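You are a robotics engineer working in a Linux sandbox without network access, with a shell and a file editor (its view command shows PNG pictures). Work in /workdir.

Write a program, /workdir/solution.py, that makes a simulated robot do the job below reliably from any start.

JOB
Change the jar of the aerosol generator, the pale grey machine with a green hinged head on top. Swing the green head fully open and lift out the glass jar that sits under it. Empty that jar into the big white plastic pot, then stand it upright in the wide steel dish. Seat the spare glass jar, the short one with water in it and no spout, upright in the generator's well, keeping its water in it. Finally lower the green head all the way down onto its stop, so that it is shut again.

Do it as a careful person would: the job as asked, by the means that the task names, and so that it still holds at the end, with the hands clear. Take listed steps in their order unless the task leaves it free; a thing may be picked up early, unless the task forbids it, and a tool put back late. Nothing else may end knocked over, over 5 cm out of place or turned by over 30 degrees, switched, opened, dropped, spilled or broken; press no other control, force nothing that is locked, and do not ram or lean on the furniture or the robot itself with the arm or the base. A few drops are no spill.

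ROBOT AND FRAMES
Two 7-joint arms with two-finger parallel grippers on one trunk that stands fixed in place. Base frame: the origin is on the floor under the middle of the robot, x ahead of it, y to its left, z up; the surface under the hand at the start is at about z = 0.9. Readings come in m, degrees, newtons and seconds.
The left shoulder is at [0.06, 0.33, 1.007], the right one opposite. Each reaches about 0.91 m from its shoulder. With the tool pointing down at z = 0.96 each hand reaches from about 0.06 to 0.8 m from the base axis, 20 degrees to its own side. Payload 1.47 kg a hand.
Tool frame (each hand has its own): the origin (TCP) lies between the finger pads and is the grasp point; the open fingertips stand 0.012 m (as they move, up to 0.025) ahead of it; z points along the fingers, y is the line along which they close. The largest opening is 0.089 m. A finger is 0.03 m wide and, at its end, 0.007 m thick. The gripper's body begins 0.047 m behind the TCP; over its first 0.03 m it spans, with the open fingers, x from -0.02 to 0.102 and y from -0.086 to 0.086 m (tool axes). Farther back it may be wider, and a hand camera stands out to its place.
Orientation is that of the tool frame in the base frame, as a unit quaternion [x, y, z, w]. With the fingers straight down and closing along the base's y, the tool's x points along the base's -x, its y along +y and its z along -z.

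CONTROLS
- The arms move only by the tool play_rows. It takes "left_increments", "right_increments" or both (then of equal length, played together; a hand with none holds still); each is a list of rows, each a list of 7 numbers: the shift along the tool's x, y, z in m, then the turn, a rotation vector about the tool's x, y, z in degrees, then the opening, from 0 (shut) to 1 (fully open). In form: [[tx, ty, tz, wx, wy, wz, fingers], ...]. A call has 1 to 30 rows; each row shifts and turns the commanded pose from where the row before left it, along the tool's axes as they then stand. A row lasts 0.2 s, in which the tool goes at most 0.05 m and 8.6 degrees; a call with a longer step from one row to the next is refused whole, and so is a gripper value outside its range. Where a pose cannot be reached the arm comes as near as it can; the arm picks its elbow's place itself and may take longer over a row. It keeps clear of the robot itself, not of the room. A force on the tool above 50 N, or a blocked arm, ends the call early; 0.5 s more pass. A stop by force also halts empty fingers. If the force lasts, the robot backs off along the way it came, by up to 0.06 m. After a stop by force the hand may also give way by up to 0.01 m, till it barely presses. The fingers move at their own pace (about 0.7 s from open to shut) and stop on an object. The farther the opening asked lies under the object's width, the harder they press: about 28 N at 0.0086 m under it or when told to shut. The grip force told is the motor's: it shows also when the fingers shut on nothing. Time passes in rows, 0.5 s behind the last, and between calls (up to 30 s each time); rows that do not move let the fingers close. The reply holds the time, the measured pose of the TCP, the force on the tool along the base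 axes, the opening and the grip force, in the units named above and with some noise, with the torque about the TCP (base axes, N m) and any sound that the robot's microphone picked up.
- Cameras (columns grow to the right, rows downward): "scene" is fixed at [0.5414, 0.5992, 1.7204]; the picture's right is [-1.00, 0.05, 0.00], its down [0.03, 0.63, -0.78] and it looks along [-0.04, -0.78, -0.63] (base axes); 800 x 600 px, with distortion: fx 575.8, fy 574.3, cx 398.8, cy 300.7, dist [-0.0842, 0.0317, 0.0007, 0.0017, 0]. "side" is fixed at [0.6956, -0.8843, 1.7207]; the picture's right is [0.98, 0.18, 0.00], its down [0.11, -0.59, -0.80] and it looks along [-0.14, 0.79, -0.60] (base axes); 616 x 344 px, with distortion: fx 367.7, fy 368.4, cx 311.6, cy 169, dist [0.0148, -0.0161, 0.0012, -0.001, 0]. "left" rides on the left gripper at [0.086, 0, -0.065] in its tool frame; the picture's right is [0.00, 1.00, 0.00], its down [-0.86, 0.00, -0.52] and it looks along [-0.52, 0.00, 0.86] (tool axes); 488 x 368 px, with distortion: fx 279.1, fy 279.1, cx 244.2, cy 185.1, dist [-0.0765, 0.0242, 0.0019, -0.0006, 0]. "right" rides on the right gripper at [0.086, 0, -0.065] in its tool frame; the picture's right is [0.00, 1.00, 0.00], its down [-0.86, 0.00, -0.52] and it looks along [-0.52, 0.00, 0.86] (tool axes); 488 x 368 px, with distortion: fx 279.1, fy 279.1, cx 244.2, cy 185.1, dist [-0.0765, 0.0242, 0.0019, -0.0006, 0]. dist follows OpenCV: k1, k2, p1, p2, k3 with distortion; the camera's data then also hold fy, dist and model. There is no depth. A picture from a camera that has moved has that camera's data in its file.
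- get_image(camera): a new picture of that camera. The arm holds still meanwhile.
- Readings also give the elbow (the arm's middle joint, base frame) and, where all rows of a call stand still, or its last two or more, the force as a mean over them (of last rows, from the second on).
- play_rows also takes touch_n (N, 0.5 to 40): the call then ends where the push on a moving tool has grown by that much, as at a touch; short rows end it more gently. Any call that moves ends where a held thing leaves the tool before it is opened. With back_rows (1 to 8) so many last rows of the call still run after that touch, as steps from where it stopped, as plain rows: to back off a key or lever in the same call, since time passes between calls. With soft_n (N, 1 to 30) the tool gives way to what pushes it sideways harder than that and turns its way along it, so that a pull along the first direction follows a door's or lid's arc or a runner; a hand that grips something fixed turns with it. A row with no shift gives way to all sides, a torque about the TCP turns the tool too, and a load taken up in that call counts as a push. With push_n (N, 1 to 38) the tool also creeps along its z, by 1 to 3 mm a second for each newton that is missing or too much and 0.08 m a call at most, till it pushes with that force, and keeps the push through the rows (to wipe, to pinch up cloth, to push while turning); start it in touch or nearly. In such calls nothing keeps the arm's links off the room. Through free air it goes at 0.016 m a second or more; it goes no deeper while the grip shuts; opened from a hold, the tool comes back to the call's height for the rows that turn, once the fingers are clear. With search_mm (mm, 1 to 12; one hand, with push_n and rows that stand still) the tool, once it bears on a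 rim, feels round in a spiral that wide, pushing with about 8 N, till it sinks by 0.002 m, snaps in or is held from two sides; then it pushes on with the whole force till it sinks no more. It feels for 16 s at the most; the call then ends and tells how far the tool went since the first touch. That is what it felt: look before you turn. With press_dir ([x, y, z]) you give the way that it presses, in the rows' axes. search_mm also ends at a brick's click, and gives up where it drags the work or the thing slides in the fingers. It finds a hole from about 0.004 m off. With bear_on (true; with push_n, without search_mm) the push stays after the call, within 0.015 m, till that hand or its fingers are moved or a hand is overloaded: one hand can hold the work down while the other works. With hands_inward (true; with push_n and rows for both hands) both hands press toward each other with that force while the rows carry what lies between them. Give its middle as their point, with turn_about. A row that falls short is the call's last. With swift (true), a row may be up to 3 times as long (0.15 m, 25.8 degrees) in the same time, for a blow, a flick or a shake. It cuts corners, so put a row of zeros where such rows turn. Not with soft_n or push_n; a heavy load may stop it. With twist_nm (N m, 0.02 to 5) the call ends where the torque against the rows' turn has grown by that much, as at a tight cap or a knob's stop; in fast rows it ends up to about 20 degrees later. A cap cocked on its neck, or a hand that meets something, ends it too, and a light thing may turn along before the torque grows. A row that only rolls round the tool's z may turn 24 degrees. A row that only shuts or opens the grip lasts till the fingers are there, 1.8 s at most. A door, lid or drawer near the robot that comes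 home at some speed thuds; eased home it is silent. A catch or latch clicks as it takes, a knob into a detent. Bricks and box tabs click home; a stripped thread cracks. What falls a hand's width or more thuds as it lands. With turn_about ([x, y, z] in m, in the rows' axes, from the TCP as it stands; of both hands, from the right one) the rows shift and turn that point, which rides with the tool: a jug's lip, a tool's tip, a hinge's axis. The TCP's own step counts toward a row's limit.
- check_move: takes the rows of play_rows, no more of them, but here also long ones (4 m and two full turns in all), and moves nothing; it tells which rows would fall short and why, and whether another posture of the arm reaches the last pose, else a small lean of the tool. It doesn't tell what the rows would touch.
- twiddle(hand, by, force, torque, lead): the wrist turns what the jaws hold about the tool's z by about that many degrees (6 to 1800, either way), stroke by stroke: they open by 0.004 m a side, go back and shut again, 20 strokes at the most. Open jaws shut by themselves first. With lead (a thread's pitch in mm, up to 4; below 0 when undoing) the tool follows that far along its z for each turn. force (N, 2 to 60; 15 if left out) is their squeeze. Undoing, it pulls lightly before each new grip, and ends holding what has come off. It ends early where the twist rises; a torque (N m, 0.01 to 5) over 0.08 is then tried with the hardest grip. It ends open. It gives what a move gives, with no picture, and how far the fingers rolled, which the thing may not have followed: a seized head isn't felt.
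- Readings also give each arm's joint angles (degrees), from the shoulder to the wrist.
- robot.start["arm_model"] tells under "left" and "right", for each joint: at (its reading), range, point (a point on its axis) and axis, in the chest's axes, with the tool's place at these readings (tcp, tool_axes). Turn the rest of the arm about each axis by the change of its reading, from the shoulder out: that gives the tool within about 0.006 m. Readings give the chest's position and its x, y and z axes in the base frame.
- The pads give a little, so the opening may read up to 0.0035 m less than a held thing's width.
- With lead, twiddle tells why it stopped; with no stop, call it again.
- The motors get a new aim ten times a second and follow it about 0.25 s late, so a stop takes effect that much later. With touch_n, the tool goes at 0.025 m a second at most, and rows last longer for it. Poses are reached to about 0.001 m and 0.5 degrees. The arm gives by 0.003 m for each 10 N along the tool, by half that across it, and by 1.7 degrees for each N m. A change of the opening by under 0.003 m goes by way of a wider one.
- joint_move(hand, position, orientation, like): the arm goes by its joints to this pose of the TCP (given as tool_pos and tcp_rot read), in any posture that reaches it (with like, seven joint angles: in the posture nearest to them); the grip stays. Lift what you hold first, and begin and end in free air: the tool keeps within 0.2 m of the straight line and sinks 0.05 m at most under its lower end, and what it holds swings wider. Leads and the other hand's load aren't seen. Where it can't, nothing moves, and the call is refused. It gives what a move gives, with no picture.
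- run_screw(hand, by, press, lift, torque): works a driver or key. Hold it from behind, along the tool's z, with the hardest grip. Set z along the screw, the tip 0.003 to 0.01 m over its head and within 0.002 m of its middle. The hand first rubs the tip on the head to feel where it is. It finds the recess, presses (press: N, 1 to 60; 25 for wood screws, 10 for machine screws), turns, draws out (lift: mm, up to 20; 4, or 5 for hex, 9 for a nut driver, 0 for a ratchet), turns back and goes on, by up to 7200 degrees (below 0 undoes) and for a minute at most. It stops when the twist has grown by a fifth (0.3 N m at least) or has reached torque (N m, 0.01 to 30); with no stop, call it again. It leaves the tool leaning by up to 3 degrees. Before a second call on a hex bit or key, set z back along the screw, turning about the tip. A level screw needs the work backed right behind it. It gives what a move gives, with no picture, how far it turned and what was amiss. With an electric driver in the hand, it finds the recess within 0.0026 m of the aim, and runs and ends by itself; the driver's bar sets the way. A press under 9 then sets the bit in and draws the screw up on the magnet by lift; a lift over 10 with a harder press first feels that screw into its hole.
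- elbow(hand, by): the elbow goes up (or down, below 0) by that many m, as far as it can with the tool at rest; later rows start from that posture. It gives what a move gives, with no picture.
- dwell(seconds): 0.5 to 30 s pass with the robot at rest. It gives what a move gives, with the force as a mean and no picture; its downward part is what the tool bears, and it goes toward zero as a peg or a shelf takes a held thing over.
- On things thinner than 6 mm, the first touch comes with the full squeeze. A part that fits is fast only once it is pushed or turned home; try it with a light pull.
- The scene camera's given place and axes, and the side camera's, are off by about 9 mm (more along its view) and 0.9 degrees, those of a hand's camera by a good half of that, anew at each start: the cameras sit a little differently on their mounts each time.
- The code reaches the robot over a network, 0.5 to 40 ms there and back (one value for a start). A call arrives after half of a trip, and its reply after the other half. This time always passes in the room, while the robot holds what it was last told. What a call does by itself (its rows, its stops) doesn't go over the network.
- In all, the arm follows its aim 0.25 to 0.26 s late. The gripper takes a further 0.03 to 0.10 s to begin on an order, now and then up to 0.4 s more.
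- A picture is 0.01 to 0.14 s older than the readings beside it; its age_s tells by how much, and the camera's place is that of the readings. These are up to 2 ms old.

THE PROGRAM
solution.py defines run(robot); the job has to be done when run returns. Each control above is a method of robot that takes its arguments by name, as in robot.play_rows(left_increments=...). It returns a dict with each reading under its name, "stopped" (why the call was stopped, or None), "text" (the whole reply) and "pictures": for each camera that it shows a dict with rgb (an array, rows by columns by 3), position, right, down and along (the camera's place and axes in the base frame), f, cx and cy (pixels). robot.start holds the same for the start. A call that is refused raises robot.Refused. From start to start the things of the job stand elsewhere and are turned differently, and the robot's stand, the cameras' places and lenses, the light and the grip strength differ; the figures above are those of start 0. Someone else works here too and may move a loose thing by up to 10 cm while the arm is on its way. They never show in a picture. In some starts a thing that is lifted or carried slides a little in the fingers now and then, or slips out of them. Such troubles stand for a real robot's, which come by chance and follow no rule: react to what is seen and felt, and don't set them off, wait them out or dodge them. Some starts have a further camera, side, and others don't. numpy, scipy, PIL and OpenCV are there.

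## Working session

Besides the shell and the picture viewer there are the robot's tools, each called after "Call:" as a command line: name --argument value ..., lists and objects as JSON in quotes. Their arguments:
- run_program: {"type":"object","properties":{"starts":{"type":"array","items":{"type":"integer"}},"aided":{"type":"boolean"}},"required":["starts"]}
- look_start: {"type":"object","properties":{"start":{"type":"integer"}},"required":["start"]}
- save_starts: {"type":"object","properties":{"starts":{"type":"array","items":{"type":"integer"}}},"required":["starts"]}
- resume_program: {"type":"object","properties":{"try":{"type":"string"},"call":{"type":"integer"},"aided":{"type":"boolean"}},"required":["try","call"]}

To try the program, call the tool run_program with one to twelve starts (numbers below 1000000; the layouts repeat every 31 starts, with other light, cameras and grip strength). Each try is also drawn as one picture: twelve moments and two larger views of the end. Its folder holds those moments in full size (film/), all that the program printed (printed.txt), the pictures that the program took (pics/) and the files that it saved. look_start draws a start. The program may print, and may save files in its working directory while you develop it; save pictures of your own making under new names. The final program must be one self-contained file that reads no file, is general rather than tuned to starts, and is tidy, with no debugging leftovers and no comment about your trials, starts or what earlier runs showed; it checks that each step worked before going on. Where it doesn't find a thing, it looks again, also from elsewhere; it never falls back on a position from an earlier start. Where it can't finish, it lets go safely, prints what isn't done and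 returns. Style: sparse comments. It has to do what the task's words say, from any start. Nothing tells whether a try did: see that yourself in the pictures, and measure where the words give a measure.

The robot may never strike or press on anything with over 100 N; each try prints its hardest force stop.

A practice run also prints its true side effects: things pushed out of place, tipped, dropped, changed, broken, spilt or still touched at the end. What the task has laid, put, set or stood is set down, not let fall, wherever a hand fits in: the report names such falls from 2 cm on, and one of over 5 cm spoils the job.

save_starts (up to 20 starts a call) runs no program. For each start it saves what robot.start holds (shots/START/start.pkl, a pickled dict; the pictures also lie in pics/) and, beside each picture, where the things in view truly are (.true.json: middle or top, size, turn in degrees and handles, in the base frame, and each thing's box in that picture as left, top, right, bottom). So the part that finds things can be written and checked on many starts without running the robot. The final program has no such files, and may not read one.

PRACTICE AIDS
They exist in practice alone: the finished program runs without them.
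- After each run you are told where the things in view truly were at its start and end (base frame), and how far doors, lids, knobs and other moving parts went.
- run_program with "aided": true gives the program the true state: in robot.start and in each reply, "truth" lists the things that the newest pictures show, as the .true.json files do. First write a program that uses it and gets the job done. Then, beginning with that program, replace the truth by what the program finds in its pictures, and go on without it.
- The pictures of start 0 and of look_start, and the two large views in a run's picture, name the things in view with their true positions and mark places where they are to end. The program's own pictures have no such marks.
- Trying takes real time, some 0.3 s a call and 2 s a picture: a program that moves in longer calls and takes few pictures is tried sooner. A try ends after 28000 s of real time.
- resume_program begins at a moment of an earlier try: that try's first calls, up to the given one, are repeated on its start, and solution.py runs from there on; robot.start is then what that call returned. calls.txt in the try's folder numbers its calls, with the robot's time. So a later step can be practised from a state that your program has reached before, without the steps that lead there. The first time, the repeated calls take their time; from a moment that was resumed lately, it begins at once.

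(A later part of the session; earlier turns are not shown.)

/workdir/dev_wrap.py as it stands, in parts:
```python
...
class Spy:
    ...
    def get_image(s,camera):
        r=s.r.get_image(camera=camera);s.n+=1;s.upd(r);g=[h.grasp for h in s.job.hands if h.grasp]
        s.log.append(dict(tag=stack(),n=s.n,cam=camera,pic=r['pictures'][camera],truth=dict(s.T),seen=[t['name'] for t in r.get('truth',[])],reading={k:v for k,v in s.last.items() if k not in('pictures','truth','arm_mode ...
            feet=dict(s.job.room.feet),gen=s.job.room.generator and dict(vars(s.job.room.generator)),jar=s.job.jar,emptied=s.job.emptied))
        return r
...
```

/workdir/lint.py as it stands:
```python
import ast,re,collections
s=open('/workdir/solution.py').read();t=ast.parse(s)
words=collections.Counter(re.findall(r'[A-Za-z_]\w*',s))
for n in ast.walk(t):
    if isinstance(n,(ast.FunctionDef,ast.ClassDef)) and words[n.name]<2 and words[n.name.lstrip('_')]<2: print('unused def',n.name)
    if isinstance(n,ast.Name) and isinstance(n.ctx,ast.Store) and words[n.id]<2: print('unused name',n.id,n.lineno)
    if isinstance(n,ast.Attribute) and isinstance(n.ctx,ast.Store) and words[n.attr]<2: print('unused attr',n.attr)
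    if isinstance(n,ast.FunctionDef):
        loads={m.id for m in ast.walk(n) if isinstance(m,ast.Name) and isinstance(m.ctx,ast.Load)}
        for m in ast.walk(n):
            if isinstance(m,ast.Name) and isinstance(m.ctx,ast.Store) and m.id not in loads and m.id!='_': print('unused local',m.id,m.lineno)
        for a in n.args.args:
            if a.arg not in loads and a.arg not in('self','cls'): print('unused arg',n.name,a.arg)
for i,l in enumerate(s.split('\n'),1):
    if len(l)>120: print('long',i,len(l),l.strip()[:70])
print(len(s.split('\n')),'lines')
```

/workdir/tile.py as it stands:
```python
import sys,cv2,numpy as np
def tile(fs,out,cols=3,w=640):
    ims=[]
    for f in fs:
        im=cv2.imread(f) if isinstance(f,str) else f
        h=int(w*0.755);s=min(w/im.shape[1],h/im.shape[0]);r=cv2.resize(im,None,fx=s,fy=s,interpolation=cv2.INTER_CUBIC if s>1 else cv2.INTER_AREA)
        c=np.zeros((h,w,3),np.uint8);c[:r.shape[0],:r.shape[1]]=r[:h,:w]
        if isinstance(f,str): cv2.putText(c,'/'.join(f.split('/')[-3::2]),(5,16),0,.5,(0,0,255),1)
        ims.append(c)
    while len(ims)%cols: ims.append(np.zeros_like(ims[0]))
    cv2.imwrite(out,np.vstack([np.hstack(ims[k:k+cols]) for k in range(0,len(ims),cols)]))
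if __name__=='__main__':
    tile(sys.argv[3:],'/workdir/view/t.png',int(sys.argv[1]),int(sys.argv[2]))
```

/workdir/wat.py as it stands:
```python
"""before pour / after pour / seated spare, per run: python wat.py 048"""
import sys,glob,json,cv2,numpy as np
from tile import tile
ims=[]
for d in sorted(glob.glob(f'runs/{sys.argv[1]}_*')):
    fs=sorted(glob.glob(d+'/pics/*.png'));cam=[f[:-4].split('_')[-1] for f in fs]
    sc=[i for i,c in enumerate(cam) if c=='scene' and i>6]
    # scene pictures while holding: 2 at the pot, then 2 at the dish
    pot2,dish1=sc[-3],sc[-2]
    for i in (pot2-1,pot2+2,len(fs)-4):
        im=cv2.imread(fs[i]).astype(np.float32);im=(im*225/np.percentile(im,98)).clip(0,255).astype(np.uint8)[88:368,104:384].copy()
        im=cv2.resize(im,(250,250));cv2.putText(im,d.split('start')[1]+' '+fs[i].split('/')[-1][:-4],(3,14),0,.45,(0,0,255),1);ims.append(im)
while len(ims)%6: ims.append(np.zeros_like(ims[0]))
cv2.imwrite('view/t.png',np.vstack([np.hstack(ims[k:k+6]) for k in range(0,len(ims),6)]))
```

```bash
cd /workdir && cat > solution.py <<'EOF'
import numpy as np
from scipy.spatial.transform import Rotation
def run(robot):
    r = robot.start
    p = np.array(r["left_tool_pos"]); rot = Rotation.from_quat(r["left_tcp_rot"]).as_matrix()
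    step = rot.T @ (np.array([0.6871, 0.1246, 1.1216]) - p) / 10
    def show(r):
        jar = [(t["centre"], t.get("tilt")) for t in robot.get_image(camera="left").get("truth", []) if t["name"] == "generator jar"]
        print(r["time_s"], r["left_tool_pos"], "F", r["left_ft_force"], "open", r["left_opening"], "grip", r["left_grip_force"], r.get("stopped"), jar,
              [l for l in r["text"].split("\n") if l and not l.startswith(("left", "right", "chest", "time"))])
    show(r)
    for _ in range(10):
        show(robot.play_rows(left_increments=[[*map(float, step), 0, 0, 0, 0.055 / 0.0886]]))
EOF
```

```text
(no output)
```

Call:
resume_program --try "076_start1090" --call 95 --aided true

```text
start 1090: the program ran to its end; ended at 206 s after 21 calls; force stops 0; side effects: spilled 69 ml or g; ink pad was pushed out of place; jar was dropped, not set down; something was spilt; picture: runs/078_start1090/film.png
truly, at the start (base frame, m): generator head middle [0.824, 0.16, 1.091], turned to -0.0 degrees (shut 0.0, open 100.0); generator jar middle [0.805, 0.16, 1.039], turned -90.0 degrees; waste water pot middle [0.419, -0.165, 0.965], turned -91.0 degrees; steel parts dish middle [0.384, 0.103, 0.921], turned -25.0 degrees; spare jar middle [0.558, 0.319, 0.939], turned 95.0 degrees; well of the generator top [0.805, 0.16, 1.0], turned -90.0 degrees; absolute filter middle [0.595, -0.31, 0.95], turned -86.0 degrees; coarse filter middle [0.615, -0.405, 0.95], turned -99.0 degrees; clogged filter middle [0.62, -0.22, 0.95], turned -77.0 degrees
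truly, at the end (base frame, m): generator head middle [0.907, 0.16, 1.159], turned to 100.0 degrees (shut 0.0, open 100.0); generator jar middle [0.486, 0.144, 0.939], turned -80.0 degrees; waste water pot middle [0.419, -0.165, 0.965], turned -91.0 degrees; steel parts dish middle [0.383, 0.103, 0.921], turned -24.0 degrees; spare jar middle [0.558, 0.319, 0.939], turned 95.0 degrees; well of the generator top [0.805, 0.16, 1.0], turned -90.0 degrees; generator switch middle [0.714, 0.096, 0.951], turned to -12.0 degrees (shut -12.0, open 12.0); ink pad middle [0.626, 0.139, 0.922], turned -71.0 degrees; aerosol generator middle [0.825, 0.16, 0.988], turned -90.0 degrees; rubber stamp middle [0.68, 0.01, 0.939], turned -90.0 degrees; test record card middle [0.58, 0.029, 0.902], turned -74.0 degrees; fan switch middle [0.754, -0.078, 0.936], turned to -12.0 degrees (shut -12.0, open 12.0); memory card middle [0.67, -0.115, 0.902], turned -107.0 degrees; fan control box middle [0.835, -0.155, 0.965], turned -90.0 degrees; memory card middle [0.58, -0.13, 0.902], turned -78.0 degrees; sponge middle [0.86, 0.36, 0.916]
truly, parts that move: generator head turns from 0 (shut) to 100 (open) degrees: -0 at the start, -0 to 100 on the way, 100 at the end; cleaner spray trigger turns from 0 (shut) to 20 (open) degrees: -0 at the start, -0 to -0 on the way, -0 at the end; generator switch turns from -12 (shut) to 12 (open) degrees: -12 at the start, -12 to -12 on the way, -12 at the end; fan speed dial turns from -120 (shut) to 120 (open) degrees: -120 at the start, -120 to -120 on the way, -120 at the end; fan switch turns from -12 (shut) to 12 (open) degrees: -12 at the start, -12 to -12 on the way, -12 at the end
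196.3 [0.8028, 0.1599, 1.1006] F [0.2, 0.6, -1.4] open 0.0673 grip 23.8 None [([0.807, 0.162, 1.095], 0)] ['taken']
197.8 [0.7915, 0.1543, 1.1011] F [0.3, 0.1, -1.4] open 0.0673 grip 24.0 None [([0.795, 0.156, 1.096], 0)] []
199.3 [0.7791, 0.1508, 1.1043] F [-0.3, 0.0, -2.2] open 0.0673 grip 23.9 None [([0.783, 0.153, 1.099], 0)] []
200.1 [0.768, 0.1483, 1.1055] F [0.5, -0.7, -1.3] open 0.0673 grip 24.0 None [([0.772, 0.151, 1.1], 0)] []
201.0 [0.7558, 0.1452, 1.1076] F [0.0, 0.2, -1.8] open 0.0673 grip 24.1 None [([0.76, 0.147, 1.102], 0)] []
201.8 [0.7453, 0.1415, 1.1102] F [-0.3, -0.5, -1.6] open 0.0673 grip 23.2 None [([0.749, 0.144, 1.105], 0)] []
202.6 [0.7343, 0.1374, 1.1126] F [-0.2, -0.3, -2.8] open 0.0673 grip 23.8 None [([0.738, 0.14, 1.107], 0)] []
203.5 [0.7224, 0.1347, 1.1156] F [-0.1, -0.4, -1.1] open 0.0673 grip 24.0 None [([0.726, 0.137, 1.11], 0)] []
204.3 [0.7104, 0.1318, 1.1179] F [0.3, 0.2, -1.4] open 0.0673 grip 24.2 None [([0.714, 0.134, 1.112], 0)] []
205.1 [0.699, 0.1292, 1.1199] F [0.2, 0.2, 0.3] open 0.0686 grip 0.0 None [([0.686, 0.121, 1.026], 45)] []
206.3 [0.6856, 0.1236, 1.1227] F [0.5, -0.6, -0.2] open 0.0551 grip 0.1 stopped in row 1 (left hand): the held thing left the tool; the commanded pose is now the measured one [([0.486, 0.144, 0.939], 0)] ['stopped in row 1 (left hand): the held thing left the tool; the commanded pose is now the measured one']
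```

```bash
cd /workdir && cp sol_run070.py solution.py && md5sum solution.py
```

```text
53f71201ce475621077e37eb81d54209  solution.py
```

```bash
cd /workdir; python wat.py 076; md5sum solution.py runs/076_start1116/solution.py runs/070_start1063/solution.py; python lint.py; grep -n "#" solution.py | cut -c1-150; grep -n "open(\|pickle\|truth\|import " solution.py; for d in runs/07[0146]_*; do [ -s $d/printed.txt ] && echo $d; done
```

```text
53f71201ce475621077e37eb81d54209  solution.py
53f71201ce475621077e37eb81d54209  runs/076_start1116/solution.py
53f71201ce475621077e37eb81d54209  runs/070_start1063/solution.py
unused def __getitem__
unused def _glare
1799 lines
22:# The generator's frame: origin in the middle of the well's floor, x toward the hinge.
46:# ---------------------------------------------------------------- geometry
175:# ---------------------------------------------------------------- arm model and planning
177:# Balls round the right arm's links (the left is its mirror image): link, middle from the shoulder with all
178:# joints at zero, radius.
190:# Balls round the hand in the tool frame.
333:        boxes = [([-0.09, -0.09, -0.1], [0.115, 0.09, 0.0]),  # body
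334:                 ([0.055, -0.05, 0.0], [0.115, 0.05, 0.11]),  # hinge post
335:                 ([0.045, -2, 0.37], [1, 2, 1]),  # shelf
336:                 ([0.2, -2, -1], [1, 2, 1]),  # wall
337:                 ([-0.28, 0.7, -1], [1, 2, 1])]  # tall apparatus at the bench's far end
343:            d = np.minimum(d, box_distance(local, [0.011, -0.005, 0.014], [0.021, 0.005, 0.08]))  # dip tube
412:            # Turned far out, the shoulder's bulge sweeps the bench's edge, where something unseen may stand.
445:# ---------------------------------------------------------------- pictures
538:        # A shadow's soft edge is just as steep in the blurred picture.
618:# A curve is an array of [point, tangent, outward direction] along it.
640:# Edges of a finger from the middle of its pad's tip: start, end, outward direction.
696:# ---------------------------------------------------------------- shapes and their fits
947:    # Thin things show few edges toward the back of the bench, so there all that may hide something counts,
948:    # except right beside the things of the job, which hide the bench themselves.
959:# ---------------------------------------------------------------- looking
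962:    # The support that a thing needs where it is expected, and how many times as much it needs elsewhere.
1011:        # The pot and the dish partly fit each other's rims, so they are picked as a pair.
1018:        # The jars look alike, so the one whose place is known has to be accounted for first.
1049:            # With a lean allowed more things fit, so such a fit has to be better.
1106:# ---------------------------------------------------------------- one hand
1211:            # Small errors would add up from move to move.
1234:# ---------------------------------------------------------------- ways of doing each step
1358:            # The free ways may be few, so some tries go round the best one found so far.
1400:# ---------------------------------------------------------------- the job
1404:    # Where a hand looks from: place from the well (y to the hand's own side), height, azimuth, pitch.
2:from contextlib import suppress
3:from itertools import product
5:import cv2
6:import numpy as np
7:from scipy import ndimage
8:from scipy.optimize import least_squares
9:from scipy.spatial.transform import Rotation
runs/076_start1090
```

View /workdir/view/t.png

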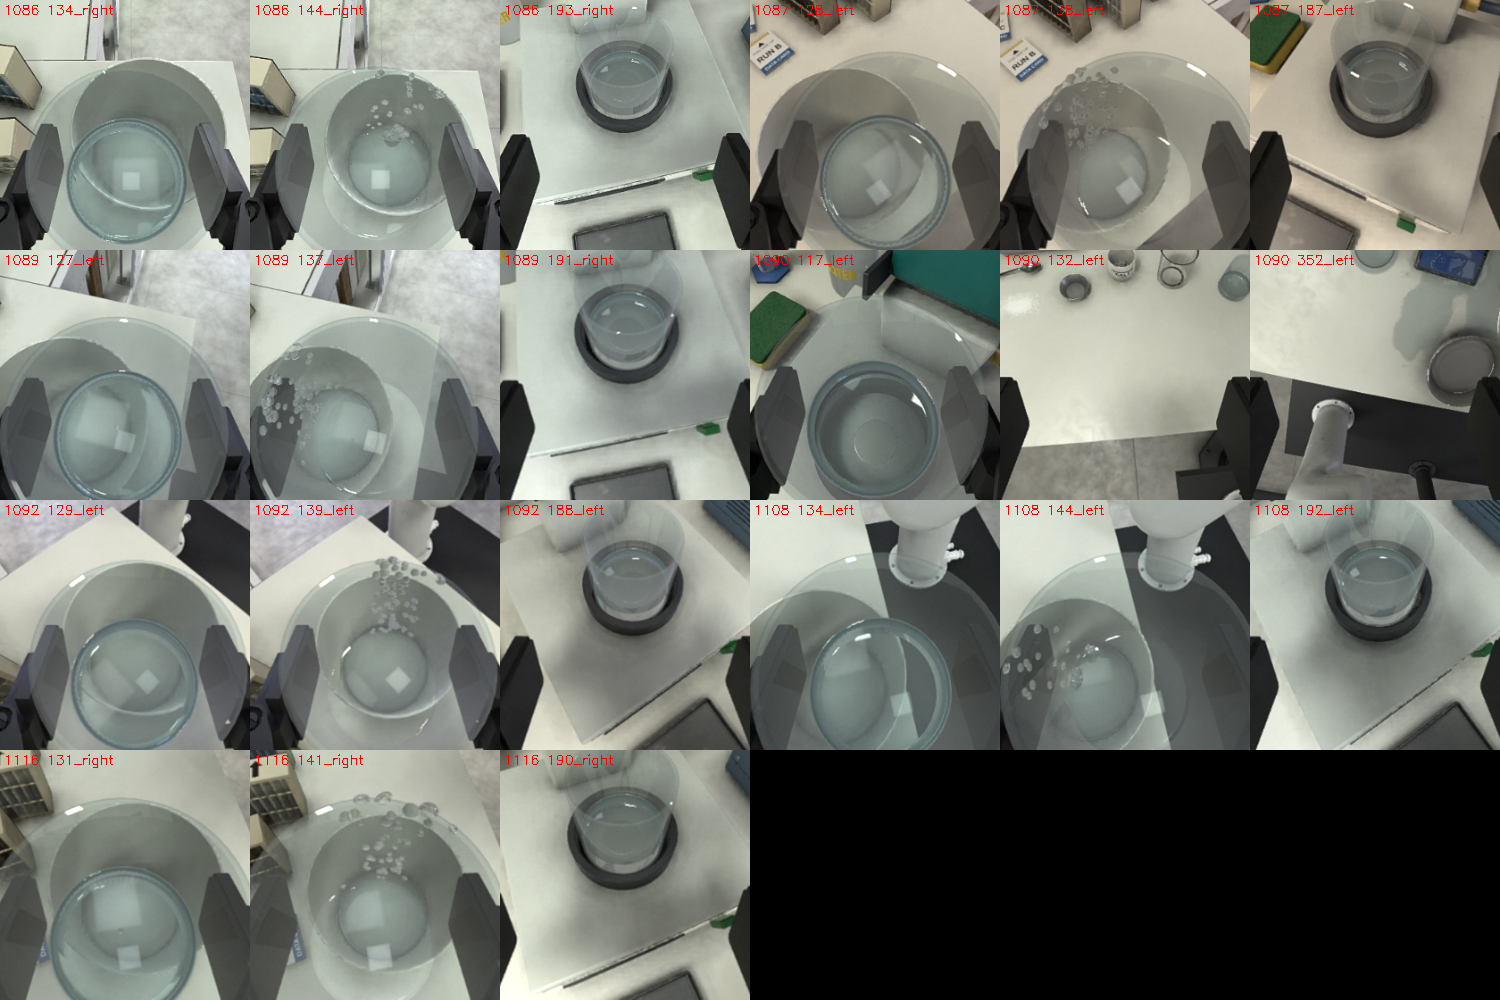

